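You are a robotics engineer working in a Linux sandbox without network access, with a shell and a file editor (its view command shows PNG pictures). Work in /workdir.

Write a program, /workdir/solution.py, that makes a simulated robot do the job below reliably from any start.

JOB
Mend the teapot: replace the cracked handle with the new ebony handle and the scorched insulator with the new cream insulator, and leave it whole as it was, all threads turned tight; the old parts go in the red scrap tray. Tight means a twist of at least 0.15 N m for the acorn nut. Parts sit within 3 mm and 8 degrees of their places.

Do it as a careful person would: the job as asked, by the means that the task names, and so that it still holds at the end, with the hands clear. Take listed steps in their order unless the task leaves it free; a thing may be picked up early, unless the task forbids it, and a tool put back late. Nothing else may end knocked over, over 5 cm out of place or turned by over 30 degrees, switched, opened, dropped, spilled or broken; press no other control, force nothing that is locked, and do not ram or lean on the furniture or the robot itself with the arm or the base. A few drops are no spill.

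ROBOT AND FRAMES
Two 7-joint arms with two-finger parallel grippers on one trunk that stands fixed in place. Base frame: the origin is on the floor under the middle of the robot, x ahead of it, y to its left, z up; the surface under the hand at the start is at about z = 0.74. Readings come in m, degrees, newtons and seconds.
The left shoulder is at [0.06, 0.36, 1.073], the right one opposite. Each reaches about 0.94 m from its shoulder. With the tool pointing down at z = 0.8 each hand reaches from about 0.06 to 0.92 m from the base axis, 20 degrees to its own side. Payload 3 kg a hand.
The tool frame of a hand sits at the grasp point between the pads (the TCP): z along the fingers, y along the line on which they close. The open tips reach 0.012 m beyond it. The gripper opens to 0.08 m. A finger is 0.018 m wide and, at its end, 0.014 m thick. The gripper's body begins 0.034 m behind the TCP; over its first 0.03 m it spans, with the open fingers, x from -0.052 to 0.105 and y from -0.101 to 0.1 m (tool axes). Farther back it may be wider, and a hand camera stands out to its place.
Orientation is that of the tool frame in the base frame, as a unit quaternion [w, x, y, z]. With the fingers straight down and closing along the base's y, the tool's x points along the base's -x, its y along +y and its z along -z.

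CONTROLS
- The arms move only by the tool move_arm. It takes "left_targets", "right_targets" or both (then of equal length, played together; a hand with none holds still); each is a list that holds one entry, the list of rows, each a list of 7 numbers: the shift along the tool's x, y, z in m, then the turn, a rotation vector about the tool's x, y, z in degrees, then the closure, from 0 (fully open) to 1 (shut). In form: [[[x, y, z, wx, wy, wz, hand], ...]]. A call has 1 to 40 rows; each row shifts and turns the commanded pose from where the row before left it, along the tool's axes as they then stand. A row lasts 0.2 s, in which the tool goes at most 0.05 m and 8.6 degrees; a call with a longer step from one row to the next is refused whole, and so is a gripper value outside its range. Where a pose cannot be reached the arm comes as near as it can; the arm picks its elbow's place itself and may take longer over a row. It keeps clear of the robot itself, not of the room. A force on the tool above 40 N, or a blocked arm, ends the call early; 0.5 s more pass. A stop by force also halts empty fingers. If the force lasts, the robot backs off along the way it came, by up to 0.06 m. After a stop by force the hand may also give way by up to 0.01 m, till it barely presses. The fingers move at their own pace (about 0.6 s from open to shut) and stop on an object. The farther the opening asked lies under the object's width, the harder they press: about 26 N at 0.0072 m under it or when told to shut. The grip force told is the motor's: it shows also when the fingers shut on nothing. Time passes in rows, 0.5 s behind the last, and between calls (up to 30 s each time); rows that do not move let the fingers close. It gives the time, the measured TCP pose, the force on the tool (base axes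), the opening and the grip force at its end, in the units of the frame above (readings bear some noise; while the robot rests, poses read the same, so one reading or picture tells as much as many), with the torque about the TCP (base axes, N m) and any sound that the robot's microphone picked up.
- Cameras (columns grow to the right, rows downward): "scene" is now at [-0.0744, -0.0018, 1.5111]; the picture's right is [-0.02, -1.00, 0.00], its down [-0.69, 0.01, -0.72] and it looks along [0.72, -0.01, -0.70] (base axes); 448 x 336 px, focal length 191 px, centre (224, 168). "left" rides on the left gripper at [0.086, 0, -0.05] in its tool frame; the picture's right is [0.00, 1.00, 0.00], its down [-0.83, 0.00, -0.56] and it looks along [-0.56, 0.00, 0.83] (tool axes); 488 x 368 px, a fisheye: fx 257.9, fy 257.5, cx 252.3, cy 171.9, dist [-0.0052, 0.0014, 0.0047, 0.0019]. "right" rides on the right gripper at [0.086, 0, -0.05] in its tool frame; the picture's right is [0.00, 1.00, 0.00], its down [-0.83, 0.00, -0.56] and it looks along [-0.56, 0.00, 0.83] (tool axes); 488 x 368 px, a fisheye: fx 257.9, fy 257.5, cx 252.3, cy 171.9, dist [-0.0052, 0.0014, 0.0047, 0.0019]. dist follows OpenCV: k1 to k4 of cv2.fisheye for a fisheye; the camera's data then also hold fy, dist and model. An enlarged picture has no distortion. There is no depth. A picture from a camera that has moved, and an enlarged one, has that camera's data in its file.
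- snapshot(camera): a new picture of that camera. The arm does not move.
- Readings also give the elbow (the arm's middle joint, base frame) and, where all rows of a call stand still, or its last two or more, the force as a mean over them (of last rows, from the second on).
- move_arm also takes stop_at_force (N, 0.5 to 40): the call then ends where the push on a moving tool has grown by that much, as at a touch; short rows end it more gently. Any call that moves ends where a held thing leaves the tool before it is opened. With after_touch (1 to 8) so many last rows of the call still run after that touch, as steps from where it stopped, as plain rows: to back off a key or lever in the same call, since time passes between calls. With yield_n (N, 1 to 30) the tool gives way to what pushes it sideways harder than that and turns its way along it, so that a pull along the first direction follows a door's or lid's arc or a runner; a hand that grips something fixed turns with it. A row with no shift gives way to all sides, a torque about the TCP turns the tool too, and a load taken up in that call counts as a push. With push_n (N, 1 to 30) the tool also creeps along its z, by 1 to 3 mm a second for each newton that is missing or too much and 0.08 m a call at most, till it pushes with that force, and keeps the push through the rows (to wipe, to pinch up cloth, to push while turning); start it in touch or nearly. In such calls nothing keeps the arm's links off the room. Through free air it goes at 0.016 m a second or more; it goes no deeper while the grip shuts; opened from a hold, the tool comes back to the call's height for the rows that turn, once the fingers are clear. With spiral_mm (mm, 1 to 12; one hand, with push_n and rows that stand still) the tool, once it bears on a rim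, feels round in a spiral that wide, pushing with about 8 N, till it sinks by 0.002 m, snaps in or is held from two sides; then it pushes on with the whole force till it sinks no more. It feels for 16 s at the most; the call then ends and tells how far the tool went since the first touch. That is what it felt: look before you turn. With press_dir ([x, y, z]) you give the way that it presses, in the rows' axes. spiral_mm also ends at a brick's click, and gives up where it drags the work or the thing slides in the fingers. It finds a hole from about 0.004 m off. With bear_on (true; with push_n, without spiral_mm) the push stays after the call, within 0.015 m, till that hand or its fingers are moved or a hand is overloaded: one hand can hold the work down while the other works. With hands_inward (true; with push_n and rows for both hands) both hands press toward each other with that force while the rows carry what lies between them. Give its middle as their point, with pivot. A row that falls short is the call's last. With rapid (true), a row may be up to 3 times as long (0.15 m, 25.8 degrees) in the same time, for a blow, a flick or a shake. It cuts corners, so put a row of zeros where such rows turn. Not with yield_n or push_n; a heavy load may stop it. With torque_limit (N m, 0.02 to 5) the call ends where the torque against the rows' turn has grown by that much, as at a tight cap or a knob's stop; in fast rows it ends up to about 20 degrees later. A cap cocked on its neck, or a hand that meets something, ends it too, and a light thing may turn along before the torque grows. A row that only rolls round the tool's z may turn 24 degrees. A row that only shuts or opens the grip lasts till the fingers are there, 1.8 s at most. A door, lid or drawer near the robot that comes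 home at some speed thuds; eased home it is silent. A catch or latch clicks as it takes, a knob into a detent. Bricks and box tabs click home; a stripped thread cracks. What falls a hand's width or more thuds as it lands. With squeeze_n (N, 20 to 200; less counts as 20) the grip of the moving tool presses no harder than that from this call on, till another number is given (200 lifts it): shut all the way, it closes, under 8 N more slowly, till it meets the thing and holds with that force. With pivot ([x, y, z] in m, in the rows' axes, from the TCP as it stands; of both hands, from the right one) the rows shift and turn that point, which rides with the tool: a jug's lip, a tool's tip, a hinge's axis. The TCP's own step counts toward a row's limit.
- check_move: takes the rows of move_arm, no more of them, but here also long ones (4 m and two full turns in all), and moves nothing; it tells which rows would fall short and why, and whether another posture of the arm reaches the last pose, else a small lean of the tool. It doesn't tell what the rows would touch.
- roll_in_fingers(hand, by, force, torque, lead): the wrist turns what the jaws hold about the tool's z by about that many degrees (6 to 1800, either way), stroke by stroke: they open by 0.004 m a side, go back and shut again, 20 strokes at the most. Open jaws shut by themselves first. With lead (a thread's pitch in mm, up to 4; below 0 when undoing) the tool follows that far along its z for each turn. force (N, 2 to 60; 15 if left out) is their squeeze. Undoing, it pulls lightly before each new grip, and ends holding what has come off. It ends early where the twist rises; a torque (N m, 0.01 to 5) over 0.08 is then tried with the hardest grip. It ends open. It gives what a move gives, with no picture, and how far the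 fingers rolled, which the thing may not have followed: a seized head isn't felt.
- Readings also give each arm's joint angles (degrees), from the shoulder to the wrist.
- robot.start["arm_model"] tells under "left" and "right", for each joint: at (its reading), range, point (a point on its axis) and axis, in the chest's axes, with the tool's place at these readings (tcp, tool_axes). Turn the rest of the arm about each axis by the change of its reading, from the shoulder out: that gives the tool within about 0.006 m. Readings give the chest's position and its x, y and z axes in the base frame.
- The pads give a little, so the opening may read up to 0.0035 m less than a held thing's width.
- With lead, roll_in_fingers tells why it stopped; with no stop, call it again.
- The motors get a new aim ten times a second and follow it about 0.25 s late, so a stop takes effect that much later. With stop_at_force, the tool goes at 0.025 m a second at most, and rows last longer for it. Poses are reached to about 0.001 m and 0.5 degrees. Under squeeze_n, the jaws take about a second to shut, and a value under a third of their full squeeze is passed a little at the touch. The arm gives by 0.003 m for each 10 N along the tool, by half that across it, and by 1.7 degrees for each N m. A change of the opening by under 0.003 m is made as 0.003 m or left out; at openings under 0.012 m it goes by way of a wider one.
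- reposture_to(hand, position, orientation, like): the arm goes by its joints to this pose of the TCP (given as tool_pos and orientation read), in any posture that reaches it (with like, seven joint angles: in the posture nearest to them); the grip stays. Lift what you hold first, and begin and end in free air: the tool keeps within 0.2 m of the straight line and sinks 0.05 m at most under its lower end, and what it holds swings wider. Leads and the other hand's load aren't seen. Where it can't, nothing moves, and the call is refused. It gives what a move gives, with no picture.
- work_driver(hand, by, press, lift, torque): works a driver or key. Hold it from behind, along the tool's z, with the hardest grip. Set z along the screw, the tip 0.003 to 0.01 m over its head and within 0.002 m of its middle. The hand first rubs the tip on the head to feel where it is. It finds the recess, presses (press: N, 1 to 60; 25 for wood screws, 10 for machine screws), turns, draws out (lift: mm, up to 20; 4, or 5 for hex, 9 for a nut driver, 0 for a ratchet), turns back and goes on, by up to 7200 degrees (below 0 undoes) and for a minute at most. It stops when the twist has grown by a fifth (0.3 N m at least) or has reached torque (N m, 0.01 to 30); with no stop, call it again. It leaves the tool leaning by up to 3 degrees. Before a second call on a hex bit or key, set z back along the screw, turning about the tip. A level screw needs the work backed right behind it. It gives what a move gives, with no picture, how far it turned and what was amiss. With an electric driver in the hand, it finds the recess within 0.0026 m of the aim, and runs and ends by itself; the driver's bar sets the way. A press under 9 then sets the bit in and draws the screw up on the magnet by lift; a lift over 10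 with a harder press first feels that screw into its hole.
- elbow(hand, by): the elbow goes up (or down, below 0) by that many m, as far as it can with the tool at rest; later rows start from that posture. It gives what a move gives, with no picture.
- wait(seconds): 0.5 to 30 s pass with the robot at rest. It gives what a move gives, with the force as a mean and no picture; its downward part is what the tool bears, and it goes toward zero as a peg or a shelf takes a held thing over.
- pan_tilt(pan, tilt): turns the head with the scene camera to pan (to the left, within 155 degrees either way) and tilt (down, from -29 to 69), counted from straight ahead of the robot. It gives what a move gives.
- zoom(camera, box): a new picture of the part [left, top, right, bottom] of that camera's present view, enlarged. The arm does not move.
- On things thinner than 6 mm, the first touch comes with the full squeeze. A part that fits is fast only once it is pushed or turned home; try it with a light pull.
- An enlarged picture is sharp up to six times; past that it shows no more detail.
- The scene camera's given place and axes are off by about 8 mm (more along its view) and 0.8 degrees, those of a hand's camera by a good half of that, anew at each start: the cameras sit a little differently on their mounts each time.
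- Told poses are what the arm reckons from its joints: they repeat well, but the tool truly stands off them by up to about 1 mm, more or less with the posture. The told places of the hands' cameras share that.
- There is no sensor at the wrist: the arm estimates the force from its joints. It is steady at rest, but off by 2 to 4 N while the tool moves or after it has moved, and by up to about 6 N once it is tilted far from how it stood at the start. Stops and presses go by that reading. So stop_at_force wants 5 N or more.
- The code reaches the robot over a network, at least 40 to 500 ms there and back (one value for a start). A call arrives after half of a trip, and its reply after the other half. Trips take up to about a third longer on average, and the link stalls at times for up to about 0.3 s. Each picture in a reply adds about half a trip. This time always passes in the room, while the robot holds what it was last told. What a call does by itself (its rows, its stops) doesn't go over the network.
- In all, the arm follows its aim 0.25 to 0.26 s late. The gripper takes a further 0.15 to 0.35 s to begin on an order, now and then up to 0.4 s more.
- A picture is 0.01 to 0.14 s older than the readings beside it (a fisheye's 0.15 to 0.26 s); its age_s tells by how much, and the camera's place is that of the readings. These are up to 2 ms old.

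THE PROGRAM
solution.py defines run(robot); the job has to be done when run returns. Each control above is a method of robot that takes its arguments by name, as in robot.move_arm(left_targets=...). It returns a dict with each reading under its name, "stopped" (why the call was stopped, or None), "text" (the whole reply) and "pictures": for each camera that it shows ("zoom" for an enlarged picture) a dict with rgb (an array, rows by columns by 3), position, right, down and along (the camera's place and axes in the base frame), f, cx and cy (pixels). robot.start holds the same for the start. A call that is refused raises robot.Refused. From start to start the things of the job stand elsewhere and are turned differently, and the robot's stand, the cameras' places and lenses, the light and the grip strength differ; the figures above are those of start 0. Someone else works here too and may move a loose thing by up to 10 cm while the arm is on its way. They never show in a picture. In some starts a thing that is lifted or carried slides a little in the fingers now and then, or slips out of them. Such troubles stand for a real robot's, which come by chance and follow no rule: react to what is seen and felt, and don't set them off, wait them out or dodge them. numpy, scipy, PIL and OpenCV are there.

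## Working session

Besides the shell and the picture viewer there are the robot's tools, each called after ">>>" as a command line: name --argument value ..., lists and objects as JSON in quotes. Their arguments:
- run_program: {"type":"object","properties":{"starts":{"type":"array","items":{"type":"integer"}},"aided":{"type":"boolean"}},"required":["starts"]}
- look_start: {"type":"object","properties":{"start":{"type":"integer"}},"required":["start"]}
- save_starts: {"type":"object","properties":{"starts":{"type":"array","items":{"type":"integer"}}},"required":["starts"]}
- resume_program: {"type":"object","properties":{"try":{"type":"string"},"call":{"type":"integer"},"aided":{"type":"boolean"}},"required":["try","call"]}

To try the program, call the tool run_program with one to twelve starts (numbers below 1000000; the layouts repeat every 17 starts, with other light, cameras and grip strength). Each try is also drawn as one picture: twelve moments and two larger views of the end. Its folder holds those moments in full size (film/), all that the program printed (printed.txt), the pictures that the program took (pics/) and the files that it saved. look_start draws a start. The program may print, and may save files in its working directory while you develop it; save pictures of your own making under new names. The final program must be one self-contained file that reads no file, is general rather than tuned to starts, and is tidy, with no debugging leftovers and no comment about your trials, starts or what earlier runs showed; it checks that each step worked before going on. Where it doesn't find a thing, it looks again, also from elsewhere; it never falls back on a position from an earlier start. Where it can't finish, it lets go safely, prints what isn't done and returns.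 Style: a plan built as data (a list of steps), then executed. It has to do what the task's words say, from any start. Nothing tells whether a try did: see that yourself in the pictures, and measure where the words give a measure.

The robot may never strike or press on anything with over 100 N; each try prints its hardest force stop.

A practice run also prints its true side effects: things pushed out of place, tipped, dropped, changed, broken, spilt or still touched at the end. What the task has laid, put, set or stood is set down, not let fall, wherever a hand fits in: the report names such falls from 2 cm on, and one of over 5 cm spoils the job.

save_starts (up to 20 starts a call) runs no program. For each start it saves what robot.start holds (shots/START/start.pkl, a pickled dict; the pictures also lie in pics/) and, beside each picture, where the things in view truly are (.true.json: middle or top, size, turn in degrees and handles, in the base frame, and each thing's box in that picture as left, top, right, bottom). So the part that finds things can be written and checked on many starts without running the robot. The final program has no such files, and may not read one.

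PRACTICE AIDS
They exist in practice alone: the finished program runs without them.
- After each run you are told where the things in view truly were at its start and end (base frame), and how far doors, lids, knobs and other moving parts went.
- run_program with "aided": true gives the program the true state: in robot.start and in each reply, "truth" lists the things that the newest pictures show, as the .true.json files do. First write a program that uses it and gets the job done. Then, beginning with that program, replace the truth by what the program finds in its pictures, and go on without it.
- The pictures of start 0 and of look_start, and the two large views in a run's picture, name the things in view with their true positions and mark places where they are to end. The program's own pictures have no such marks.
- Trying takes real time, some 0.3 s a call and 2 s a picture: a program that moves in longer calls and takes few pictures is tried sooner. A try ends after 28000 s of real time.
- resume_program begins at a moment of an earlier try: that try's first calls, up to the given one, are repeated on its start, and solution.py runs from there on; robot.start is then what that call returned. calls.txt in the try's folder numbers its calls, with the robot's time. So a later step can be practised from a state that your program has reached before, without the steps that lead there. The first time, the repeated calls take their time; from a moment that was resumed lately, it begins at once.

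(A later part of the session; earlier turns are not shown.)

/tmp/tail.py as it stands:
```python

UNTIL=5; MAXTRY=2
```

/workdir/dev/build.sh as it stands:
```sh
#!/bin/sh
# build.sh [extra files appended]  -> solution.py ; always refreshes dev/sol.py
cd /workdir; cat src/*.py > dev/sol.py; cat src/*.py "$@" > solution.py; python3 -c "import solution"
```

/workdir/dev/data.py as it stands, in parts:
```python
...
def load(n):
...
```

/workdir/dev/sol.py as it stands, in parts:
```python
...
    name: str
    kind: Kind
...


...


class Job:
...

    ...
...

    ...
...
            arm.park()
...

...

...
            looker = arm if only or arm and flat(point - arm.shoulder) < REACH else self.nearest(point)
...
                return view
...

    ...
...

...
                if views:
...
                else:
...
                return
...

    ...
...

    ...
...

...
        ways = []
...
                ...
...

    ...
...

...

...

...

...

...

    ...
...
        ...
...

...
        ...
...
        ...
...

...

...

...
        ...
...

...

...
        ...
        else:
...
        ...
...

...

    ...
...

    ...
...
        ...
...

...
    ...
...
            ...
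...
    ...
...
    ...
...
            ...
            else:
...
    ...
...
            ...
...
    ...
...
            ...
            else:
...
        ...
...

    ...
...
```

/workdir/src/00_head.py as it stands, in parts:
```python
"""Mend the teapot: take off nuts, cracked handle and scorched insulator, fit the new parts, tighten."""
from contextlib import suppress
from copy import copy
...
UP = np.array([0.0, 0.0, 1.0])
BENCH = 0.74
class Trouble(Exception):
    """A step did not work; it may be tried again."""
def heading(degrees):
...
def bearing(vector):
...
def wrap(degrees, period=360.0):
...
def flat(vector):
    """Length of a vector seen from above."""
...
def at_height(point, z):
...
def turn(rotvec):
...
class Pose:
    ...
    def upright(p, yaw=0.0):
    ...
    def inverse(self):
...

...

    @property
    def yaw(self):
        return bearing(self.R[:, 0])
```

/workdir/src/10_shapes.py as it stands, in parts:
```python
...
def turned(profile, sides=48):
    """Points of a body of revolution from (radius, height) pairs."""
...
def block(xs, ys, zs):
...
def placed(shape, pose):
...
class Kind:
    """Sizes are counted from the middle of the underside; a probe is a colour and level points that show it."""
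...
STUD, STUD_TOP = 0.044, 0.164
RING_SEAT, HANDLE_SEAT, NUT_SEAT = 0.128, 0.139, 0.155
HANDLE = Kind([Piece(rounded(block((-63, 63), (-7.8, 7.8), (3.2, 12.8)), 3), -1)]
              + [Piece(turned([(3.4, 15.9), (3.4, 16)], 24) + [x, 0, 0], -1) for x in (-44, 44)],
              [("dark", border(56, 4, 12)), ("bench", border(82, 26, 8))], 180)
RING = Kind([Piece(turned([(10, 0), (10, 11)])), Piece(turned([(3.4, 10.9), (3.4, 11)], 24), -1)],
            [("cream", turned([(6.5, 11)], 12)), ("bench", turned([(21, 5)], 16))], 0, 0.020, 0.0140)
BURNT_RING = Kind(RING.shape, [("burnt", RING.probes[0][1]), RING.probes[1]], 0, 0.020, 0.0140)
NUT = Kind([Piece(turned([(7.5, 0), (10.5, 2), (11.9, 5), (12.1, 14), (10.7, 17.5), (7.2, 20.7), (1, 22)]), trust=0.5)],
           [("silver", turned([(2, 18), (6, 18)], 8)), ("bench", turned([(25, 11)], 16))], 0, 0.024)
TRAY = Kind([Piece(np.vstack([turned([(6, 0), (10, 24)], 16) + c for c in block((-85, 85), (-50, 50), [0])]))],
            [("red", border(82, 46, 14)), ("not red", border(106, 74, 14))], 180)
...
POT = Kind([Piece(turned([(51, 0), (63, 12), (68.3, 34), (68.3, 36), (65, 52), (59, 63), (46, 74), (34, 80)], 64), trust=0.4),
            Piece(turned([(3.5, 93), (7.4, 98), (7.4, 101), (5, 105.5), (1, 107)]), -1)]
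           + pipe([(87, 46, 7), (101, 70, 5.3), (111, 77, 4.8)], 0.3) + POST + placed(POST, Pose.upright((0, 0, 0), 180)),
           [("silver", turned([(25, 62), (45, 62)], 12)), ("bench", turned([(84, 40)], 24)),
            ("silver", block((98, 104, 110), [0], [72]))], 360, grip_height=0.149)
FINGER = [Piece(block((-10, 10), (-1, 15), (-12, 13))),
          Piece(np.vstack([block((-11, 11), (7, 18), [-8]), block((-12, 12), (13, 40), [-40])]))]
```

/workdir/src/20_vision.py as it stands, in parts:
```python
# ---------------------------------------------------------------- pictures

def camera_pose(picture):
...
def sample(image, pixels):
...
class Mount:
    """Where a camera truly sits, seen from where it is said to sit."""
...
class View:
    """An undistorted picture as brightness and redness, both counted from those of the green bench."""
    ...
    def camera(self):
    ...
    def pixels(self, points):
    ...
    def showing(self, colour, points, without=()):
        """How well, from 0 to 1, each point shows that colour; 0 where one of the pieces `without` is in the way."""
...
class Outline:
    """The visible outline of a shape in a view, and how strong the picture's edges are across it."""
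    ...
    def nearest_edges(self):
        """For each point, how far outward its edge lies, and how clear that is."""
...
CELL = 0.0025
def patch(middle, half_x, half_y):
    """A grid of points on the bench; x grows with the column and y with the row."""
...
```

```bash
cd /workdir && cat > src/30_arm.py <<'E'
# ---------------------------------------------------------------- the arms

CRUISE = 0.99
REACH = 0.78
WRIST_PLAY = 145
FAST, SLOW, CREEP = 0.045, 0.012, 0.002


class Arm:
    """One arm with its fingers and camera. Paces are in metres a row."""

    def __init__(self, robot, side):
        self.robot, self.side, self.sign = robot, side, 1 if side == "left" else -1
        self.shoulder = np.array([0.06, 0.36 * self.sign, 1.073])
        self.rest = Pose.tool((0.41, 0.58 * self.sign, 1.12), 0)
        self.lens, self.mount = robot.start["pictures"][side], Mount()
        self.closure, self.load, self.held, self.other = 0.0, None, None, None
        self.note(robot.start)
        self.eye = self.pose.inverse() @ camera_pose(self.lens)

    def note(self, reply):
        w, x, y, z = reply[f"{self.side}_orientation"]
        self.pose = Pose(np.array(reply[f"{self.side}_tool_pos"], float), Rotation.from_quat([x, y, z, w]).as_matrix())
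        self.opening, self.twist = reply[f"{self.side}_opening"], reply[f"{self.side}_torque"][2]

    def outward(self, point):
        return bearing(point - self.shoulder)

    def easy_yaw(self, point):
        """The yaw at which the wrist is in the middle of its range."""
        return self.outward(point) - 45 * self.sign

    def angles(self, pose):
        """Yaw and lean of a tool pose, the yaw counted through the wrist's range."""
        yaw, middle = bearing(pose.R[:, 1]) - 90, self.easy_yaw(pose.p)
        return np.array([middle + wrap(yaw - middle), np.degrees(np.arcsin(pose.R[:, 2] @ heading(yaw)))])

    def reaches(self, pose):
        turned_by = self.angles(pose)[0] - self.easy_yaw(pose.p)
        return 0.28 < flat(pose([0, 0, -0.17]) - self.shoulder) <= REACH and abs(turned_by) <= WRIST_PLAY

    def within_reach(self, point, z):
        out = at_height(point - self.shoulder, 0)
        return at_height(self.shoulder + out * np.clip(flat(out), 0.33, REACH - 0.03) / flat(out), z)

    def play(self, rows, **options):
        """Runs rows of shift and turn; tells whether a stop that was asked for has ended them."""
        rows = [[*map(float, row), self.closure][:7] for row in rows]
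        for first in range(0, len(rows), 40):
            reply = self.robot.move_arm(**{f"{self.side}_targets": [rows[first:first + 40]]}, **options)
            self.note(reply)
            if self.load and self.opening < 0.008:
                lost, self.load = self.load, None
                lost.pose = Pose.upright(at_height(self.pose.p, BENCH))
                raise Trouble(f"the {lost.name} has left the fingers")
            if reply["stopped"] and not options:
                raise Trouble(f"the {self.side} arm was stopped: {reply['stopped']}")
            if reply["stopped"]:
                return True
        return False

    def rows_to(self, start, goal, pace):
        first, last = self.angles(start), self.angles(goal)
        count = int(max(np.linalg.norm(goal.p - start.p) / pace, np.linalg.norm(last - first) / 7.8)) + 1
        rows, before = [], start
        for share in np.arange(1, count + 1) / count:
            pose = Pose.tool(start.p + share * (goal.p - start.p), *(first + share * (last - first)))
            step, before = before.inverse() @ pose, pose
            swing = Rotation.from_matrix(step.R).as_rotvec(degrees=True)
            parts = int(np.linalg.norm(swing) / 8.5) + 1
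            rows += [[*step.p * (k == 0), *swing / parts] for k in range(parts)]
        return rows

    def go(self, *goals, pace=FAST, still=0, **options):
        legs = zip((self.pose, *goals), goals)
        return self.play([row for leg in legs for row in self.rows_to(*leg, pace)] + [[0] * 6] * still, **options)

    def travel(self, goal):
        """Goes up, over everything on the bench and down to the goal, the other arm being out of the way."""
        self.other.park()
        rows, start = [], self.pose
        if flat(goal.p - start.p) > 0.02 or np.abs(self.angles(goal) - self.angles(start)).max() > 10:
            for pose in (start, goal):
                pose = pose.raised(max(0, CRUISE - pose.p[2]))
                rows, start = rows + self.rows_to(start, pose, FAST), pose
        self.play(rows + self.rows_to(start, goal, SLOW) + [[0] * 6] * 2)
        if np.linalg.norm(self.pose.p - goal.p) > 0.01:
            raise Trouble(f"the {self.side} arm falls short")

    def park(self):
        if np.linalg.norm(self.pose.p - self.rest.p) > 0.02:
            self.go(self.pose.raised(max(0, CRUISE - self.pose.p[2])), self.rest)

    def lower(self, goal, force=6):
        """Creeps down until it bears on something, a little past the goal at most; gives the height left."""
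        self.go(goal.raised(-force * 0.0004), pace=CREEP, stop_at_force=force)
        return self.pose.p[2] - goal.p[2]

    def roll(self, degrees, lead=0.0, pace=23.5, **options):
        """Turns about the fingers' axis, clockwise seen from above, advancing by `lead` each turn."""
        count = int(abs(degrees) / pace) + 1
        return self.play([[0, 0, lead * degrees / 360 / count, 0, 0, degrees / count]] * count, **options)

    def open(self, opening):
        self.closure, self.load = 1 - opening / 0.08, None
        self.play([[0] * 6])

    def shut(self, width):
        self.closure = 1.0
        self.play([[0] * 6])
        if abs(self.opening - width) > 0.0025:
            self.play([[0] * 6] * 3)
        if abs(self.opening - width) > 0.0025:
            raise Trouble(f"the {self.side} fingers shut on {self.opening * 1000:.0f} mm, not on {width * 1000:.0f} mm")

    def look(self, point, radius, at_load=False):
        """An enlarged view of what lies within `radius` of the point."""
        seen = (self.pose @ self.eye @ self.mount.error).inverse()(point)
        focal, size = self.lens["f"], np.array(self.lens["rgb"].shape[1::-1])
        middle = seen[:2] / flat(seen) * np.arctan2(flat(seen), seen[2]) * focal + [self.lens["cx"], self.lens["cy"]]
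        half = np.clip(np.arctan(radius / np.linalg.norm(seen)) * focal, 50, 160)
        middle = np.clip(middle, half, size - half)
        picture = self.robot.zoom(camera=self.side, box=[int(v) for v in (*middle - half, *middle + half)])["pictures"]["zoom"]
        tool = Pose(self.pose.p, camera_pose(picture).R @ self.eye.R.T)
        blockers = [piece for yaw in (0, 180)
                    for piece in placed(FINGER, tool @ Pose.upright(self.opening / 2 * heading(yaw + 90), yaw))]
        if self.load and not at_load:
            blockers += placed(self.load.kind.shape, tool @ self.held)
        return View(picture, self.mount, tool @ self.eye, blockers)


E
python3 - <<'E'
s=open('src/00_head.py').read()
s=s.replace('''    @property
    def yaw''','''    def raised(self, height):
        return Pose(self.p + height * UP, self.R)

    @property
    def yaw''')
open('src/00_head.py','w').write(s)
E
cat > src/40_job.py <<'E'
# ---------------------------------------------------------------- the work

PITCH = 0.001
THREAD_START = 0.161
FREE_TURNS = 6.65
TIGHT = 0.2
BENCH_GRID = patch((0.68, 0.1, 0), 0.38, 0.62)
POT_BULK = np.vstack([turned([(68, 35)], 24), block((-66, 66), (-11, 11), [155]), block((85, 100, 120), [0], [80])]) / 1000
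PECKS = sorted(block(np.arange(-4, 5) * 0.0009, np.arange(-2, 3) * 0.0009, [0]), key=lambda p: np.hypot(p[0], 1.6 * p[1]))[:21]


@dataclass(eq=False)
class Thing:
    """`pose` is where it stands, `seat` where it sits on the teapot if it does, `turns` how far a nut is undone."""
    name: str
    kind: Kind
    seat: Pose = None
    pose: Pose = None
    turns: float = 0.0


def room_for_hand(tool, pot):
    """How far, seen from above, the body of a hand near the bench stays from the teapot."""
    seen = Pose.upright(tool.p, bearing(tool.R[:, 1]) + 90).inverse()(pot(POT_BULK))
    wrist = 0.15 * tool.R[2, 0] * -1
    return np.max([min(-0.052, wrist - 0.05) - seen[:, 0], seen[:, 0] - 0.115, np.abs(seen[:, 1]) - 0.102], axis=0).min()


class Job:
    def __init__(self, robot):
        self.robot, self.head = robot, Mount()
        self.arms = {side: Arm(robot, side) for side in ("left", "right")}
        self.arms["left"].other, self.arms["right"].other = self.arms["right"], self.arms["left"]
        self.things = {thing.name: thing for thing in (
            Thing("teapot", POT), Thing("scrap tray", TRAY), Thing("ebony handle", HANDLE), Thing("new insulator", RING),
            Thing("cracked handle", HANDLE, Pose.upright((0, 0, HANDLE_SEAT))),
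            Thing("scorched insulator", BURNT_RING, Pose.upright((STUD, 0, RING_SEAT))),
            Thing("sound insulator", RING, Pose.upright((-STUD, 0, RING_SEAT))),
            Thing("left nut", NUT, Pose.upright((STUD, 0, NUT_SEAT))),
            Thing("right nut", NUT, Pose.upright((-STUD, 0, NUT_SEAT))))}
        self.pot, self.tray = self.things["teapot"], self.things["scrap tray"]
        self.seats, self.home = {}, None
        self.bare = np.zeros(BENCH_GRID.shape[:2], bool)

    # -- finding things

    def kind_of(self, thing):
        """The teapot's looks take in the parts that are on it."""
        if thing is not self.pot:
            return thing.kind
        fitted = [part for part in self.things.values() if part.seat]
        shape = [piece for part in fitted for piece in placed(part.kind.shape[:1], part.seat.raised(part.turns * PITCH))]
        probes = [("dark", block((-60, -22, -10, 0, 10, 22, 60), (-3, 3), [150])) for part in fitted if part.kind is HANDLE]
        return Kind(POT.shape + shape, POT.probes + probes, POT.period)

    def standing(self, but=None):
        carried = [arm.load for arm in self.arms.values()]
        return [t for t in self.things.values() if t.pose and not t.seat and t is not but and t not in carried]

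    def spot(self, thing, views, grid):
        others = [piece for other in self.standing(thing) for piece in placed(self.kind_of(other).shape, other.pose)]
        pose = spot(views, self.kind_of(thing), grid, [] if thing in (self.pot, self.tray) else others)
        if pose and thing is self.pot and thing.pose:
            pose = Pose.upright(pose.p, thing.pose.yaw + wrap(pose.yaw - thing.pose.yaw, 180))
        if pose:
            thing.pose = Pose(at_height(pose.p, BENCH), pose.R)
        return bool(pose)

    def map_bench(self, views):
        for view in views:
            self.bare |= view.showing("bench", BENCH_GRID) > 0.5

    def overview(self):
        """Three enlarged views from the head that cover the bench, the arms being parked."""
        for arm in self.arms.values():
            arm.park()
        self.robot.pan_tilt(pan=7, tilt=46)
        whole, views = View(self.robot.snapshot(camera="scene")["pictures"]["scene"], self.head), []
        for y in (-0.2, 0.12, 0.44):
            middle, half = whole.pixels(np.array([0.66, y, BENCH + 0.02])), np.array([0.3, 0.225]) * whole.f
            box = [int(v) for v in (*middle - half, *middle + half)]
            views.append(View(self.robot.zoom(camera="scene", box=box)["pictures"]["zoom"], self.head))
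        self.map_bench(views)
        return views

    def places_to_look(self, thing):
        if thing.pose:
            yield thing.pose.p
        if self.spot(thing, self.overview(), BENCH_GRID):
            yield thing.pose.p
        if self.pot.pose:
            yield from (self.pot.pose.p + 0.16 * heading(way) for way in (0, 90, -90, 180))
        yield from block((0.5, 0.76), (-0.3, -0.05, 0.2, 0.45), [BENCH])

    def find(self, thing, arm=None):
        """Looks from above where the thing was last seen, then from the head, then all over the bench."""
        for point in self.places_to_look(thing):
            looker = arm if arm and flat(point - arm.shoulder) < REACH else self.nearest(point)
            yaw, height = looker.outward(point), 0.11 * (thing is self.pot)
            looker.travel(Pose.tool(looker.within_reach(point - 0.04 * heading(yaw), CRUISE + 0.8 * height), yaw))
            view = looker.look(point + height * UP, 0.17)
            if self.spot(thing, [view], patch(point, 0.2, 0.2)):
                return view
        raise Trouble(f"the {thing.name} is not to be seen")

    def nearest(self, point):
        return min(self.arms.values(), key=lambda arm: flat(point - arm.shoulder))

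    def across(self):
        """The yaw at which a hand looks square at the handle, away from the robot."""
        return wrap(self.pot.pose.yaw + 90, 180)

    def sight_pot(self, arm, seat):
        """Measures the teapot from two sides, the hand or its load being close over the seat."""
        hand = arm.held.inverse() if arm.load else Pose.tool(0.014 * UP, 0)
        for _ in range(2):
            over, views = self.pot.pose(at_height(seat.p, 0.195)), []
            stations = [self.facing(arm, over, self.across(), hand, swing) for swing in (40 * arm.sign, -40 * arm.sign)]
            for station in stations:
                if views:
                    arm.go(station, still=2)
                else:
                    arm.travel(station)
                views.append(arm.look(self.pot.pose(at_height(seat.p / 3, 0.135)), 0.085))
            pose, share = settle(views, self.kind_of(self.pot).shape, self.pot.pose, [0.006, 0.006, 0.001, 0, 0, 0.08])
            if share > 0.55:
                self.pot.pose = pose
                return
            self.find(self.pot, arm)
        raise Trouble("the teapot does not look as it should")

    @staticmethod
    def facing(arm, point, yaw, hand, swing=0):
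        """The easier of the two tool poses that bring a load to the point, turned to the yaw or its opposite."""
        def strain(way):
            tool = Pose.upright(point, way) @ hand
            return abs(arm.angles(tool)[0] - arm.easy_yaw(point)) + 360 * (not arm.reaches(tool))
        return Pose.upright(point, min((yaw, yaw + 180), key=strain) + swing) @ hand

    # -- choosing places and grips

    def elbow_room(self, but):
        """A function that tells how far points are from anything on the bench, or from its edge."""
        def cells(points):
            return np.rint((points - BENCH_GRID[0, 0])[..., :2] / CELL).astype(np.int32)
        free = cv2.medianBlur(self.bare.astype(np.uint8), 5)
        cv2.fillConvexPoly(free, cv2.convexHull(cells(self.home(1.15 * POT_BULK))), 1)
        for thing in self.standing(but):
            cv2.fillConvexPoly(free, cv2.convexHull(cells(thing.pose(thing.kind.shape[0].points))), 0)
        room = cv2.distanceTransform(np.pad(free[1:-1, 1:-1], 1), cv2.DIST_L2, 5) * CELL
        return lambda points: sample(room, cells(np.atleast_2d(points))[None])[0]

    def grips(self, thing, arms):
        """The ways to take a thing from the bench, each with its awkwardness, arm, yaw and tool pose."""
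        ways = []
        for arm in arms:
            outward = arm.outward(thing.pose.p)
            yaws = thing.pose.yaw + np.array([0, 180]) if thing.kind.period else outward + np.arange(0, 360, 20)
            for yaw, lean, along in block(yaws, (0, 10, 18, -22, -33), (0, -0.02, 0.02) if thing.kind.period else [0]):
                height = thing.kind.grip_height + 0.003 * abs(np.sin(np.radians(2 * lean)))
                tool = Pose.tool(thing.pose.p + along * heading(yaw) + height * UP, yaw, lean)
                if arm.reaches(tool):
                    cost = abs(lean) + 300 * abs(along) + abs(wrap(yaw - outward)) / 60 + 5 * flat(tool.p - arm.shoulder)
                    ways.append((cost, arm, yaw, tool))
        return sorted(ways, key=lambda way: way[0])

    @staticmethod
    def first_clear(grips, pot):
        return next((grip for grip in grips if room_for_hand(grip[3], pot) > 0.015), None)

    def work_place(self):
        """A place nearby where the handle lies square to the robot and both arms reach both studs."""
        room, start = self.elbow_room(self.pot), self.pot.pose
        spares = [self.grips(self.things[name], self.arms.values())[:30] for name in ("ebony handle", "new insulator")]

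        def cost(pose):
            stretch = max(flat(pose([x, 0, 0]) - arm.shoulder) for x in (-STUD, STUD) for arm in self.arms.values())
            way = room(np.linspace(start.p, pose.p, 25))
            if way.min() < min(0.09, way[0] - 0.002):
                return np.inf
            awkward = sum((self.first_clear(grips, pose) or [100])[0] for grips in spares)
            return (flat(pose.p - start.p) + 20 * max(0, stretch - 0.755) + awkward / 100
                    + 3 * max(0, 0.115 - way[-1]) + 2 * max(0, 0.56 - pose.p[0]))

        places = block(np.arange(0.48, 0.72, 0.01), np.arange(-0.08, 0.2, 0.01), [BENCH])
        return min((Pose.upright(place, start.yaw - self.across()) for place in [start.p, *places]), key=cost)

    def free_place(self, arm):
        """A bare spot on the arm's side of the teapot, to put a small part on."""
        room = self.elbow_room(arm.load)

        def cost(point):
            tool = Pose.tool(point, arm.outward(point))
            return (flat(point - self.pot.pose.p - 0.2 * heading(110 * arm.sign)) + 10 * (not arm.reaches(tool))
                    + 10 * max(0, 0.075 - room(point)[0]) + 20 * max(0, 0.04 - room_for_hand(tool, self.pot.pose)))

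        point = min(BENCH_GRID[::8, ::8].reshape(-1, 3), key=cost)
        return Pose.upright(point, arm.outward(point))

    # -- handling

    def grasp(self, arm, thing, pose, tool):
        """Comes down round the thing, which stands at `pose`, and shuts the fingers on it."""
        arm.closure = 0.45
        arm.go(tool.raised(0.018), pace=SLOW)
        if arm.go(tool, pace=0.005, stop_at_force=10) and arm.pose.p[2] > tool.p[2] + 0.002:
            raise Trouble(f"the fingers met something on their way to the {thing.name}")
        arm.shut(thing.kind.width)
        arm.held = arm.pose.inverse() @ Pose.upright(pose.p, arm.angles(arm.pose)[0])
        arm.held.p[1] = 0

    def pick(self, thing, arm=None):
        """Takes a thing from the bench, unless a hand has it already; gives the arm that holds it."""
        for holder in self.arms.values():
            if holder.load is thing:
                return holder
        self.find(thing, arm)
        grip = self.first_clear(self.grips(thing, [arm] if arm else self.arms.values()), self.pot.pose)
        if not grip:
            raise Trouble(f"no hand can get at the {thing.name}")
        _, arm, yaw, tool = grip
        pose = Pose.upright(thing.pose.p, yaw)
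        hand, arm.closure = pose.inverse() @ tool, 0.3
        arm.travel(tool.raised(0.045))
        view = arm.look(pose.p + 0.01 * UP, 0.09 if thing.kind.period else 0.035)
        pose, share = settle([view], thing.kind.shape, pose, [0.005, 0.005, 0, 0, 0, 0.05 * bool(thing.kind.period)])
        if share < 0.4:
            raise Trouble(f"the {thing.name} is no longer where it was seen")
        thing.pose = pose
        self.grasp(arm, thing, pose, pose @ hand)
        arm.load = thing
        arm.go(arm.pose.raised(0.02), pace=SLOW)
        return arm

    def grasp_on_pot(self, arm, thing):
        """Shuts the fingers on the teapot's handle, or on a part that sits on the teapot."""
        seat = Pose(np.zeros(3)) if thing is self.pot else thing.seat.raised(thing.turns * PITCH)
        arm.closure = 0.3
        self.sight_pot(arm, seat)
        pose, hand = self.pot.pose @ seat, Pose.tool(thing.kind.grip_height * UP, 0)
        tool = self.facing(arm, pose.p, pose.yaw if thing.kind.period else self.across(), hand)
        arm.go(tool.raised(arm.pose.p[2] - tool.p[2]))
        self.grasp(arm, thing, pose, tool)

    def lift_off(self, arm, thing):
        """Draws a gripped part off its studs; tells False, and lets it down again, if the teapot comes along."""
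        seat, thing.seat, arm.load = thing.seat, None, thing
        shape, start, heights = self.kind_of(self.pot).shape, arm.pose, []
        try:
            for rise in (0, 0.004):
                arm.go(start.raised(rise), pace=CREEP, still=1)
                view = arm.look(self.pot.pose(at_height(seat.p / 2, 0.12)), 0.08)
                heights.append(settle([view], shape, self.pot.pose, [0.001, 0.001, 0.006, 0, 0, 0.02])[0].p[2])
        finally:
            came_along = len(heights) < 2 or heights[1] - heights[0] > 0.002
            if came_along:
                thing.seat, arm.load = seat, None
        arm.go(start if came_along else start.raised(STUD_TOP - seat.p[2] + 0.008), pace=0.005)
        return not came_along

    def check_load(self, arm):
        """Measures how the load lies between the fingers."""
        thing, pose = arm.load, arm.pose @ arm.held
        view = arm.look(pose.p + 0.008 * UP, 0.09 if thing.kind.period else 0.028, at_load=True)
        pose, share = settle([view], thing.kind.shape, pose, [0.003, 0.0005, 0.001, 0, 0.05, 0.01 * bool(thing.kind.period)])
        if share < 0.4:
            raise Trouble(f"the {thing.name} lies askew in the fingers")
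        self.seen_held = arm.pose.inverse() @ pose

    def set_down(self, arm, place):
        """Stands the load at the place and lets go of it."""
        thing, tool = arm.load, place @ arm.held.inverse()
        arm.travel(tool.raised(0.012))
        for _ in range(3):
            if arm.lower(tool) < 0.002:
                break
        thing.pose = Pose.upright(at_height((arm.pose @ arm.held).p, place.p[2]), place.yaw)
        arm.open(thing.kind.width + 0.012)
        arm.go(arm.pose.raised(0.04), pace=SLOW)

    def put_on(self, arm, seat):
        """Lowers the load over its studs on to the seat, feeling round if it lands on top of them."""
        self.sight_pot(arm, seat)
        self.check_load(arm)
        thing, entry = arm.load, STUD_TOP - seat.p[2]
        yaw = self.pot.pose.yaw if thing.kind.period else self.across()
        tool = self.facing(arm, self.pot.pose(seat.p), yaw, arm.held.inverse())
        arm.go(tool.raised(entry + 0.02))
        arm.go(tool.raised(entry + 0.008), pace=SLOW, still=1)
        for peck in PECKS:
            aim = Pose(Pose.upright(tool.p, yaw)(peck), tool.R)
            arm.go(aim.raised(entry + 0.002), pace=SLOW, still=1)
            left = arm.lower(aim)
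            if left < entry - 0.0018:
                break
        else:
            raise Trouble(f"the {thing.name} does not go on")
        for force in (10, 18, 28):
            if left > 0.0012:
                left = arm.lower(Pose(at_height(arm.pose.p, aim.p[2]), aim.R), force)
        if left > 0.003:
            raise Trouble(f"the {thing.name} sticks {left * 1000:.0f} mm over its seat")

    def carry_pot(self, place):
        """Lifts the teapot by its handle, just clear of the bench, and stands it at the place."""
        arm = min(self.arms.values(), key=lambda a: max(flat(p - a.shoulder) for p in (place.p, self.pot.pose.p)))
        if flat(place.p - self.pot.pose.p) > 0.012 or abs(wrap(place.yaw - self.pot.pose.yaw)) > 8:
            self.grasp_on_pot(arm, self.pot)
            tool = Pose(at_height(place.p, self.pot.pose.p[2]), place.R) @ self.pot.pose.inverse() @ arm.pose
            hand = arm.pose.inverse() @ self.pot.pose
            try:
                arm.go(arm.pose.raised(0.007), tool.raised(0.007), pace=SLOW)
                arm.go(tool, pace=CREEP)
            finally:
                carried = arm.pose @ hand
                self.pot.pose = Pose.upright(at_height(carried.p, BENCH), carried.yaw)
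            arm.open(0.045)
            arm.go(arm.pose.raised(0.05), pace=SLOW)

    # -- nuts

    def spin(self, arm, nut, turns, **options):
        """Turns the nut in the fingers, stroke by stroke, until it is undone by `turns` or the twist stops it."""
        while abs(turns - nut.turns) > 0.02:
            way = np.sign(turns - nut.turns)
            axis = self.pot.pose(nut.seat.p) + (NUT.grip_height + max(nut.turns, 0) * PITCH) * UP
            stroke = min(abs(turns - nut.turns) * 360, 2 * WRIST_PLAY)
            arm.open(0.034)
            arm.roll(arm.angles(arm.pose)[0] - arm.easy_yaw(axis) + way * stroke / 2)
            if np.linalg.norm(arm.pose.p - axis) > 0.0008:
                arm.go(Pose(axis, arm.pose.R))
            arm.shut(NUT.width)
            before = arm.angles(arm.pose)[0]
            stopped = arm.roll(-way * stroke, PITCH, **options)
            nut.turns += (arm.angles(arm.pose)[0] - before) / 360
            if stopped:
                return True
        return False

    @contextmanager
    def steadied(self, arm, nut):
        """Meanwhile this arm holds the end of the handle that is away from the nut."""
        end = self.pot.pose([-np.sign(nut.seat.p[0]) * 0.064, 0, HANDLE_SEAT + 0.006])
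        tool = Pose.tool(end, bearing(self.pot.pose.p - end), 60)
        before = tool @ Pose(-0.06 * UP)
        arm.closure = 0.4
        arm.go(tool @ Pose(-0.16 * UP), before)
        if arm.go(tool, pace=0.005, stop_at_force=12):
            raise Trouble("the fingers met something on their way to the handle's end")
        arm.shut(HANDLE.width)
        yield
        arm.open(0.045)
        arm.go(before, tool @ Pose(-0.16 * UP), arm.rest)

    def measure_twist(self, arm):
        """The twist that it takes to turn the nut on, from a fresh grip."""
        arm.open(0.034)
        arm.roll(-8)
        arm.roll(4)
        arm.shut(NUT.width)
        slack = arm.twist
        arm.roll(3)
        return abs(arm.twist - slack)

    # -- the steps of the plan

    def survey(self):
        views = self.overview()
        for name in ("teapot", "scrap tray", "ebony handle", "new insulator"):
            self.spot(self.things[name], views, BENCH_GRID)

    def calibrate(self, side):
        """Learns how the hand's camera sits, by turning the hand over the teapot."""
        arm = self.arms[side]
        views, shape = [self.find(self.pot, arm, True)], self.kind_of(self.pot).shape
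        for swing in (45, -45, -135):
            over = arm.within_reach(self.pot.pose.p, BENCH + 0.215)
            arm.go(Pose.tool(over, arm.outward(over) + swing * arm.sign), still=2)
            views.append(arm.look(self.pot.pose(0.13 * UP), 0.1))
        seeds = [settle([view], shape, self.pot.pose, [0.016, 0.016, 0.012, 0, 0, 0.06])[0] for view in views]
        pose, share = refine(views, shape, self.pot.pose, [0.01, 0.01, 0, 0.002, 0.002, 0.1],
                             [0.004, 0.004, 0.008, 0.007, 0.007, 0.007], seeds)
        if share < 0.55:
            arm.mount = Mount()
            raise Trouble("the views of the teapot do not agree")
        self.pot.pose, arm.mount.doubt, self.portraits = Pose.upright(at_height(pose(0.15 * UP), BENCH), pose.yaw), 0.001, views
        self.map_bench(views)

    def examine(self):
        """Settles which way the spout points, which insulator is scorched and which nut is on which side."""
        def spout(pose):
            return sum(Outline(view, self.kind_of(self.pot).shape, pose, 3).nearest_edges()[1].mean() for view in self.portraits)

        def scorch(seat):
            points = (self.pot.pose @ seat)(turned([(10, 1), (10, 4)]) / 1000)[None]
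            return sum(view.showing("burnt", points).sum() for view in self.portraits)

        self.home = self.pot.pose = max((self.pot.pose, self.pot.pose @ Pose.upright((0, 0, 0), 180)), key=spout)
        for names, merit in ((("sound insulator", "scorched insulator"), scorch),
                             (("right nut", "left nut"), lambda seat: self.pot.pose(seat.p)[1])):
            for name, seat in zip(names, sorted((self.things[name].seat for name in names), key=merit)):
                self.things[name].seat = seat
        self.seats = {name: thing.seat for name, thing in self.things.items()}
        for name in ("scrap tray", "ebony handle", "new insulator"):
            if not self.things[name].pose:
                self.map_bench([self.find(self.things[name])])

    def bring_pot(self):
        self.carry_pot(self.work_place())

    def return_pot(self):
        self.carry_pot(self.home)

    def take_off_nut(self, side):
        arm, nut = self.arms[side], self.things[f"{side} nut"]
        if nut.seat:
            self.grasp_on_pot(arm, nut)
            if nut.turns < 0.7:
                with self.steadied(arm.other, nut):
                    self.spin(arm, nut, 0.8)
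            self.spin(arm, nut, max(nut.turns, FREE_TURNS - 1.0))
            self.spin(arm, nut, max(nut.turns, FREE_TURNS - 0.2))
            for _ in range(4):
                if self.lift_off(arm, nut):
                    break
                self.spin(arm, nut, nut.turns + 0.6)
            else:
                raise Trouble(f"the {nut.name} does not come off")
        if arm.load:
            self.set_down(arm, self.free_place(arm))

    def scrap(self, name, along, across):
        thing, arm = self.things[name], self.nearest(self.tray.pose.p)
        if thing.seat:
            self.grasp_on_pot(arm, thing)
            if not self.lift_off(arm, thing):
                raise Trouble(f"the {name} does not come off")
        arm = self.pick(thing, arm)
        self.find(self.tray, arm)
        tray = Pose.upright(self.tray.pose.p, bearing(self.pot.pose.p - self.tray.pose.p))
        tray = Pose.upright(tray.p, tray.yaw + wrap(self.tray.pose.yaw - tray.yaw, 180))
        point, hand = tray([along, across, 0.004]), arm.held.inverse()
        self.set_down(arm, self.facing(arm, point, tray.yaw + (0 if thing.kind.period else 90), hand) @ arm.held)

    def fit(self, name, instead_of):
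        thing, seat = self.things[name], self.seats[instead_of]
        arm = self.pick(thing)
        self.put_on(arm, seat)
        thing.seat = seat
        arm.open(thing.kind.width + 0.014)
        arm.go(arm.pose.raised(0.045), pace=SLOW)

    def put_on_nut(self, side):
        arm, nut = self.arms[side], self.things[f"{side} nut"]
        if nut.seat:
            self.grasp_on_pot(arm, nut)
        else:
            seat = self.seats[nut.name]
            self.put_on(self.pick(nut, arm), Pose(at_height(seat.p, THREAD_START)))
            nut.seat, nut.turns, arm.load = seat, 6.0, None
            room = arm.angles(arm.pose)[0] - arm.easy_yaw(arm.pose.p) + WRIST_PLAY
            arm.roll(room, PITCH)
            nut.turns -= room / 360
        self.spin(arm, nut, min(nut.turns, 1.4))
        with self.steadied(arm.other, nut):
            for _ in range(8):
                self.spin(arm, nut, min(-1.0, nut.turns - 0.5), pace=12, torque_limit=0.22)
                twist = self.measure_twist(arm)
                if twist >= TIGHT:
                    break
            else:
                raise Trouble(f"the {nut.name} does not come tight")
            nut.turns = 0
            arm.open(0.04)
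        arm.go(arm.pose.raised(0.03), pace=SLOW)
        print(f"{nut.name}: {twist:.2f} N m")

    def finish(self):
        for arm in self.arms.values():
            arm.park()

    def back_off(self):
        """Frees the hands from the work; a loose part stays in the fingers."""
        for arm in sorted(self.arms.values(), key=lambda a: -abs(a.angles(a.pose)[1])):
            if not arm.load and arm.closure == 1.0:
                arm.open(0.04)
            if abs(arm.angles(arm.pose)[1]) > 45:
                arm.go(arm.pose @ Pose(-0.14 * UP), arm.rest)
            elif arm.pose.p[2] < CRUISE - 0.01:
                arm.go(arm.pose.raised(CRUISE - arm.pose.p[2]), pace=SLOW)


E
python3 - <<'E'
s=open('src/40_job.py').read()
s=s.replace("def find(self, thing, arm=None):","def find(self, thing, arm=None, only=False):").replace("looker = arm if arm and flat(point - arm.shoulder) < REACH else","looker = arm if only or arm and flat(point - arm.shoulder) < REACH else")
s=s.replace("wrist = 0.15 * tool.R[2, 0] * -1","wrist = -0.15 * tool.R[2, 0]")
open('src/40_job.py','w').write(s)
E
cat > src/50_plan.py <<'E'
# ---------------------------------------------------------------- the plan

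PLAN = [
    ("look over the bench", Job.survey),
    ("gauge the left camera", Job.calibrate, "left"),
    ("gauge the right camera", Job.calibrate, "right"),
    ("examine the teapot and find the spare parts", Job.examine),
    ("stand the teapot where both hands can work", Job.bring_pot),
    ("take off the left nut", Job.take_off_nut, "left"),
    ("take off the right nut", Job.take_off_nut, "right"),
    ("lay the cracked handle in the tray", Job.scrap, "cracked handle", 0.0, -0.015),
    ("lay the scorched insulator in the tray", Job.scrap, "scorched insulator", -0.03, 0.026),
    ("fit the new insulator", Job.fit, "new insulator", "scorched insulator"),
    ("fit the ebony handle", Job.fit, "ebony handle", "cracked handle"),
    ("turn the left nut on tight", Job.put_on_nut, "left"),
    ("turn the right nut on tight", Job.put_on_nut, "right"),
    ("stand the teapot back in its place", Job.return_pot),
    ("clear the hands", Job.finish),
]
ATTEMPTS = 4


def attempt(job, title, action, *arguments):
    """Does one step, backing off and beginning it again when it goes wrong."""
    for _ in range(ATTEMPTS):
        try:
            action(job, *arguments)
            return True
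        except (Trouble, job.robot.Refused) as trouble:
            print(f"{title}: {trouble}")
            with suppress(Trouble, job.robot.Refused):
                job.back_off()
    return False


def run(robot):
    job = Job(robot)
    for index, step in enumerate(PLAN):
        if not attempt(job, *step):
            print("Not done: " + "; ".join(title for title, *_ in PLAN[index:]))
            return
    print("The teapot is mended.")
E
cat > dev/hook.py <<'E'


# ================= dev hook
import pickle,time,base64,traceback,sys
np.set_printoptions(suppress=True,linewidth=200,precision=4)
STATE=None; UNTIL=99; MAXTRY=4
LOG=open('log.txt','w'); G={'n':0,'t':0,'v':0,'truth':[]}
def log(*a): print('%3d %5.0f'%(G['n'],G['t']),*a,file=LOG,flush=True)
class Proxy:
    def __init__(s,r): s._r=r; s.start=r.start; s.Refused=r.Refused
    def __getattr__(s,k):
        def f(**kw):
            G['n']+=1; d=getattr(s._r,k)(**kw); G['t']=d.get('t',G['t']); G['d']=d
            if d.get('pictures'): G['pic']=list(d['pictures'].values())[0]; G['truth']=d.get('truth') or []
            if k=='move_arm':
                a='left' if 'left_targets' in kw else 'right'; w,x,y,z=d[a+'_orientation']; R=Rotation.from_quat([x,y,z,w]).as_matrix()
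                who=[f.name for f in traceback.extract_stack()[-6:-2] if f.name not in('attempt','run','wrapped')]
                skip=('tool_pos','orientation','ft_force','_torque','opening','gripper_force','joint angles','elbow','chest','head pan','t: ','mean force')
                log(' ',a[0].upper(),'/'.join(who[-3:]),(np.array(d[a+'_tool_pos'])*1e3).round(1),'y%.0f'%wrap(bearing(R[:,1])-90),'o%.1f'%(d[a+'_opening']*1e3),'F',np.array(d[a+'_ft_force']),'Tz',d[a+'_torque'][2],*(['STOP',d['stopped']] if d['stopped'] else []),*[l[:160] for l in d['text'].split('\n') if l and not d['stopped'] and not any(k in l[:24] for k in skip) and any(k in l for k in('sound','heard','short','slid'))])
            return d
        return f
_vi=View.__init__
def vi(s,picture,*a,**k):
    _vi(s,picture,*a,**k); s.rgb=picture['rgb']; G['v']+=1; s.id=G['v']; s.truth=G['truth']; s.pic={k:v for k,v in picture.items() if k!='rgb'}
View.__init__=vi
def pp(P): return '%s yaw %.1f'%((P.p*1e3).round(1),P.yaw)
def pk(S): return [(p.points,p.faces,p.tone,p.trust) for p in S]
_refine=refine
def refine(views,shape,pose,spread,*a,**k):
    P,q=_refine(views,shape,pose,spread,*a,**k); who=[f.name for f in traceback.extract_stack()[:-1] if f.name not in('settle','<listcomp>','<genexpr>','<lambda>')][-1]
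    if who!='spot':
        log('FIT',who,[v.id for v in views],pp(P),'q%.2f'%q)
        pickle.dump(dict(who=who,shape=pk(shape),pose=(P.p,P.R),prior=G.get('prior'),q=q,views=[dict(png=cv2.imencode('.png',v.rgb)[1],pic=v.pic,told=(v.told.p,v.told.R),err=(v.mount.error.p,v.mount.error.R),blockers=pk(v.blockers),truth=v.truth) for v in views]),open('fit%03d.pkl'%views[-1].id,'wb'))
        T=['%s %s %s/%s'%(t['name'][:9],[round(c*1e3) for c in t['centre']],t['yaw'],t['tilt']) for t in views[-1].truth if 'centre' in t and any(n in t['name'] for n in('nut','handle','insul')) and flat(np.array(t['centre'])-P.p)<.08]
        if T: log('   T','; '.join(T))
    return P,q
_settle=settle
def settle(views,shape,pose,*a,**k):
    G['prior']=(pose.p,pose.R); return _settle(views,shape,pose,*a,**k)
_spot=Job.spot
def jspot(s,thing,views,grid):
    r=_spot(s,thing,views,grid); log('SPOT',thing.name,[v.id for v in views],r and pp(thing.pose))
    pickle.dump(dict(who=thing.name,views=[dict(png=cv2.imencode('.png',v.rgb)[1],pic=v.pic,told=(v.told.p,v.told.R),err=(v.mount.error.p,v.mount.error.R),blockers=pk(v.blockers),truth=v.truth) for v in views]),open('spot%03d.pkl'%views[-1].id,'wb'))
    return r
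Job.spot=jspot
KINDS={k:v for k,v in list(globals().items()) if isinstance(v,Kind)}
def enc(v):
    if isinstance(v,Pose): return ('P',v.p,v.R)
    if isinstance(v,Mount): return ('M',enc(v.error),v.doubt)
    if isinstance(v,Thing): return ('T',v.name)
    if isinstance(v,Kind): return ('K',[k for k in KINDS if KINDS[k] is v][0])
    if isinstance(v,dict): return {k:enc(x) for k,x in v.items() if k not in('robot','other','arms','things','portraits','rgb')}
    return v
def dec(v,job):
    if isinstance(v,tuple) and isinstance(v[0],str): return Pose(*v[1:]) if v[0]=='P' else Mount(dec(v[1],job),v[2]) if v[0]=='M' else job.things[v[1]] if v[0]=='T' else KINDS[v[1]]
    if isinstance(v,dict): return {k:dec(x,job) for k,x in v.items()}
    return v
def run(robot):
    global ATTEMPTS
    ATTEMPTS=MAXTRY; t0=time.time(); robot=Proxy(robot); first=0
    if STATE:
        import zlib; S=pickle.loads(zlib.decompress(base64.b64decode(STATE))); now=robot.wait(seconds=.5)
        robot.start=dict(now,pictures={k:dict(a['lens'],rgb=np.zeros((368,488,3))) for k,a in S['arms'].items()})
    job=Job(robot)
    if STATE:
        first=S['next']; job.__dict__.update(dec(S['job'],job))
        for k,a in S['arms'].items(): a.pop('lens'); job.arms[k].__dict__.update(dec(a,job)); job.arms[k].note(now)
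        for k,a in S['things'].items(): job.things[k].__dict__.update(dec(a,job))
    if 'experiment' in globals(): return experiment(job)
    for i,step in list(enumerate(PLAN))[first:UNTIL]:
        log('=====',i,step[0]); ok=attempt(job,*step)
        if not ok: print('FAILED',i,step[0]); break
        pickle.dump(dict(next=i+1,call=G['n'],job=enc(job.__dict__),arms={k:enc(a.__dict__) for k,a in job.arms.items()},things={k:enc(a.__dict__) for k,a in job.things.items()}),open('state%02d.pkl'%(i+1),'wb'))
    print('wall %.0f cpu %.0f'%(time.time()-t0,time.process_time()))
_bo=Job.back_off
def bo(s): log('TROUBLE',sys.exc_info()[1]); _bo(s)
Job.back_off=bo
E
cat > dev/mk.py <<'E'
#!/usr/bin/env python3
# mk.py [until=N] [tries=N] [state=runs/x/stateNN.pkl] [extra=file]
import sys,subprocess,pickle,base64,zlib
a=dict(x.split('=') for x in sys.argv[1:]); t='\nUNTIL=%s; MAXTRY=%s\n'%(a.get('until',99),a.get('tries','ATTEMPTS'))
if 'state' in a:
    raw=open(a['state'],'rb').read(); t+='STATE=%r\n'%base64.b64encode(zlib.compress(raw)); print('call',pickle.loads(raw)['call'])
if 'extra' in a: t+=open(a['extra']).read()
open('/tmp/tail.py','w').write(t); subprocess.run('dev/build.sh dev/hook.py /tmp/tail.py; rm -f log.txt',shell=True,cwd='/workdir')
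E
chmod +x dev/mk.py; dev/mk.py until=5 tries=2
```

```text
Traceback (most recent call last):
  File "<string>", line 1, in <module>
    import solution
  File "/workdir/solution.py", line 552, in <module>
    class Job:
    ...<460 lines>...
                    arm.go(arm.pose.raised(CRUISE - arm.pose.p[2]), pace=SLOW)
  File "/workdir/solution.py", line 863, in Job
    @contextmanager
     ^^^^^^^^^^^^^^
NameError: name 'contextmanager' is not defined
```

>>> run_program --starts '[0]' --aided true

```text
start 0: the program crashed; ended at 0 s after 0 calls; force stops 0; side effects: none; picture: runs/015_start0/film.png
truly, at the start (base frame, m): silver teapot middle [0.669, 0.107, 0.822], turned -142.0 degrees; cream insulator middle [0.845, 0.268, 0.745], turned 77.0 degrees; cream insulator middle [0.615, 0.064, 0.873], turned -142.0 degrees; ebony handle middle [0.802, 0.366, 0.748], turned 82.0 degrees; acorn nut middle [0.684, 0.118, 0.906], turned -142.0 degrees; acorn nut middle [0.615, 0.064, 0.906], turned -142.0 degrees; cracked handle middle [0.649, 0.091, 0.887], turned -142.0 degrees; scorched insulator middle [0.684, 0.118, 0.873], turned -142.0 degrees; pot scrap top [0.75, -0.14, 0.744], turned -93.0 degrees; red scrap tray middle [0.75, -0.14, 0.752], turned -93.0 degrees
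truly, at the end (base frame, m): silver teapot middle [0.669, 0.107, 0.822], turned -142.0 degrees; cream insulator middle [0.845, 0.268, 0.745], turned 77.0 degrees; cream insulator middle [0.615, 0.064, 0.873], turned -142.0 degrees; ebony handle middle [0.802, 0.366, 0.748], turned 82.0 degrees; acorn nut middle [0.684, 0.118, 0.906], turned -142.0 degrees; acorn nut middle [0.615, 0.064, 0.906], turned -142.0 degrees; cracked handle middle [0.649, 0.091, 0.887], turned -142.0 degrees; scorched insulator middle [0.684, 0.118, 0.873], turned -142.0 degrees; pot scrap top [0.75, -0.14, 0.744], turned -93.0 degrees; red scrap tray middle [0.75, -0.14, 0.752], turned -93.0 degrees
Traceback (most recent call last):
  File "solution.py", line 552, in <module>
    class Job:
  File "solution.py", line 863, in Job
    @contextmanager
     ^^^^^^^^^^^^^^
NameError: name 'contextmanager' is not defined
```

```bash
cd /workdir; cut -c1-220 runs/015_start0/log.txt; tail -3 runs/015_start0/calls.txt | cut -c1-200
```

```text
cut: runs/015_start0/log.txt: No such file or directory
tail: cannot open 'runs/015_start0/calls.txt' for reading: No such file or directory
```

```bash
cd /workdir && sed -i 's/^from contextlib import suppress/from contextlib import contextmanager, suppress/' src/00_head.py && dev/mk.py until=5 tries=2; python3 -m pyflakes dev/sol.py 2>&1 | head
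```

```text
python3.13: No module named pyflakes
```

>>> run_program --starts '[0]' --aided true

```text
start 0: the program ran to its end; ended at 78 s after 37 calls; force stops 0; side effects: none; picture: runs/016_start0/film.png
truly, at the start (base frame, m): silver teapot middle [0.669, 0.107, 0.822], turned -142.0 degrees; cream insulator middle [0.845, 0.268, 0.745], turned 77.0 degrees; cream insulator middle [0.615, 0.064, 0.873], turned -142.0 degrees; ebony handle middle [0.802, 0.366, 0.748], turned 82.0 degrees; acorn nut middle [0.684, 0.118, 0.906], turned -142.0 degrees; acorn nut middle [0.615, 0.064, 0.906], turned -142.0 degrees; cracked handle middle [0.649, 0.091, 0.887], turned -142.0 degrees; scorched insulator middle [0.684, 0.118, 0.873], turned -142.0 degrees; pot scrap top [0.75, -0.14, 0.744], turned -93.0 degrees; red scrap tray middle [0.75, -0.14, 0.752], turned -93.0 degrees
truly, at the end (base frame, m): silver teapot middle [0.639, 0.104, 0.822], turned -90.0 degrees; cream insulator middle [0.845, 0.268, 0.745], turned 77.0 degrees; cream insulator middle [0.64, 0.035, 0.873], turned -90.0 degrees; ebony handle middle [0.802, 0.366, 0.748], turned 82.0 degrees; acorn nut middle [0.639, 0.123, 0.906], turned -90.0 degrees; acorn nut middle [0.64, 0.035, 0.906], turned -90.0 degrees; cracked handle middle [0.639, 0.079, 0.887], turned -90.0 degrees; scorched insulator middle [0.639, 0.123, 0.873], turned -90.0 degrees; pot scrap top [0.75, -0.14, 0.744], turned -93.0 degrees; red scrap tray middle [0.75, -0.14, 0.752], turned -93.0 degrees; teapot leaflet middle [1.024, 0.149, 0.873], turned -95.0 degrees
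wall 91 cpu 7
```

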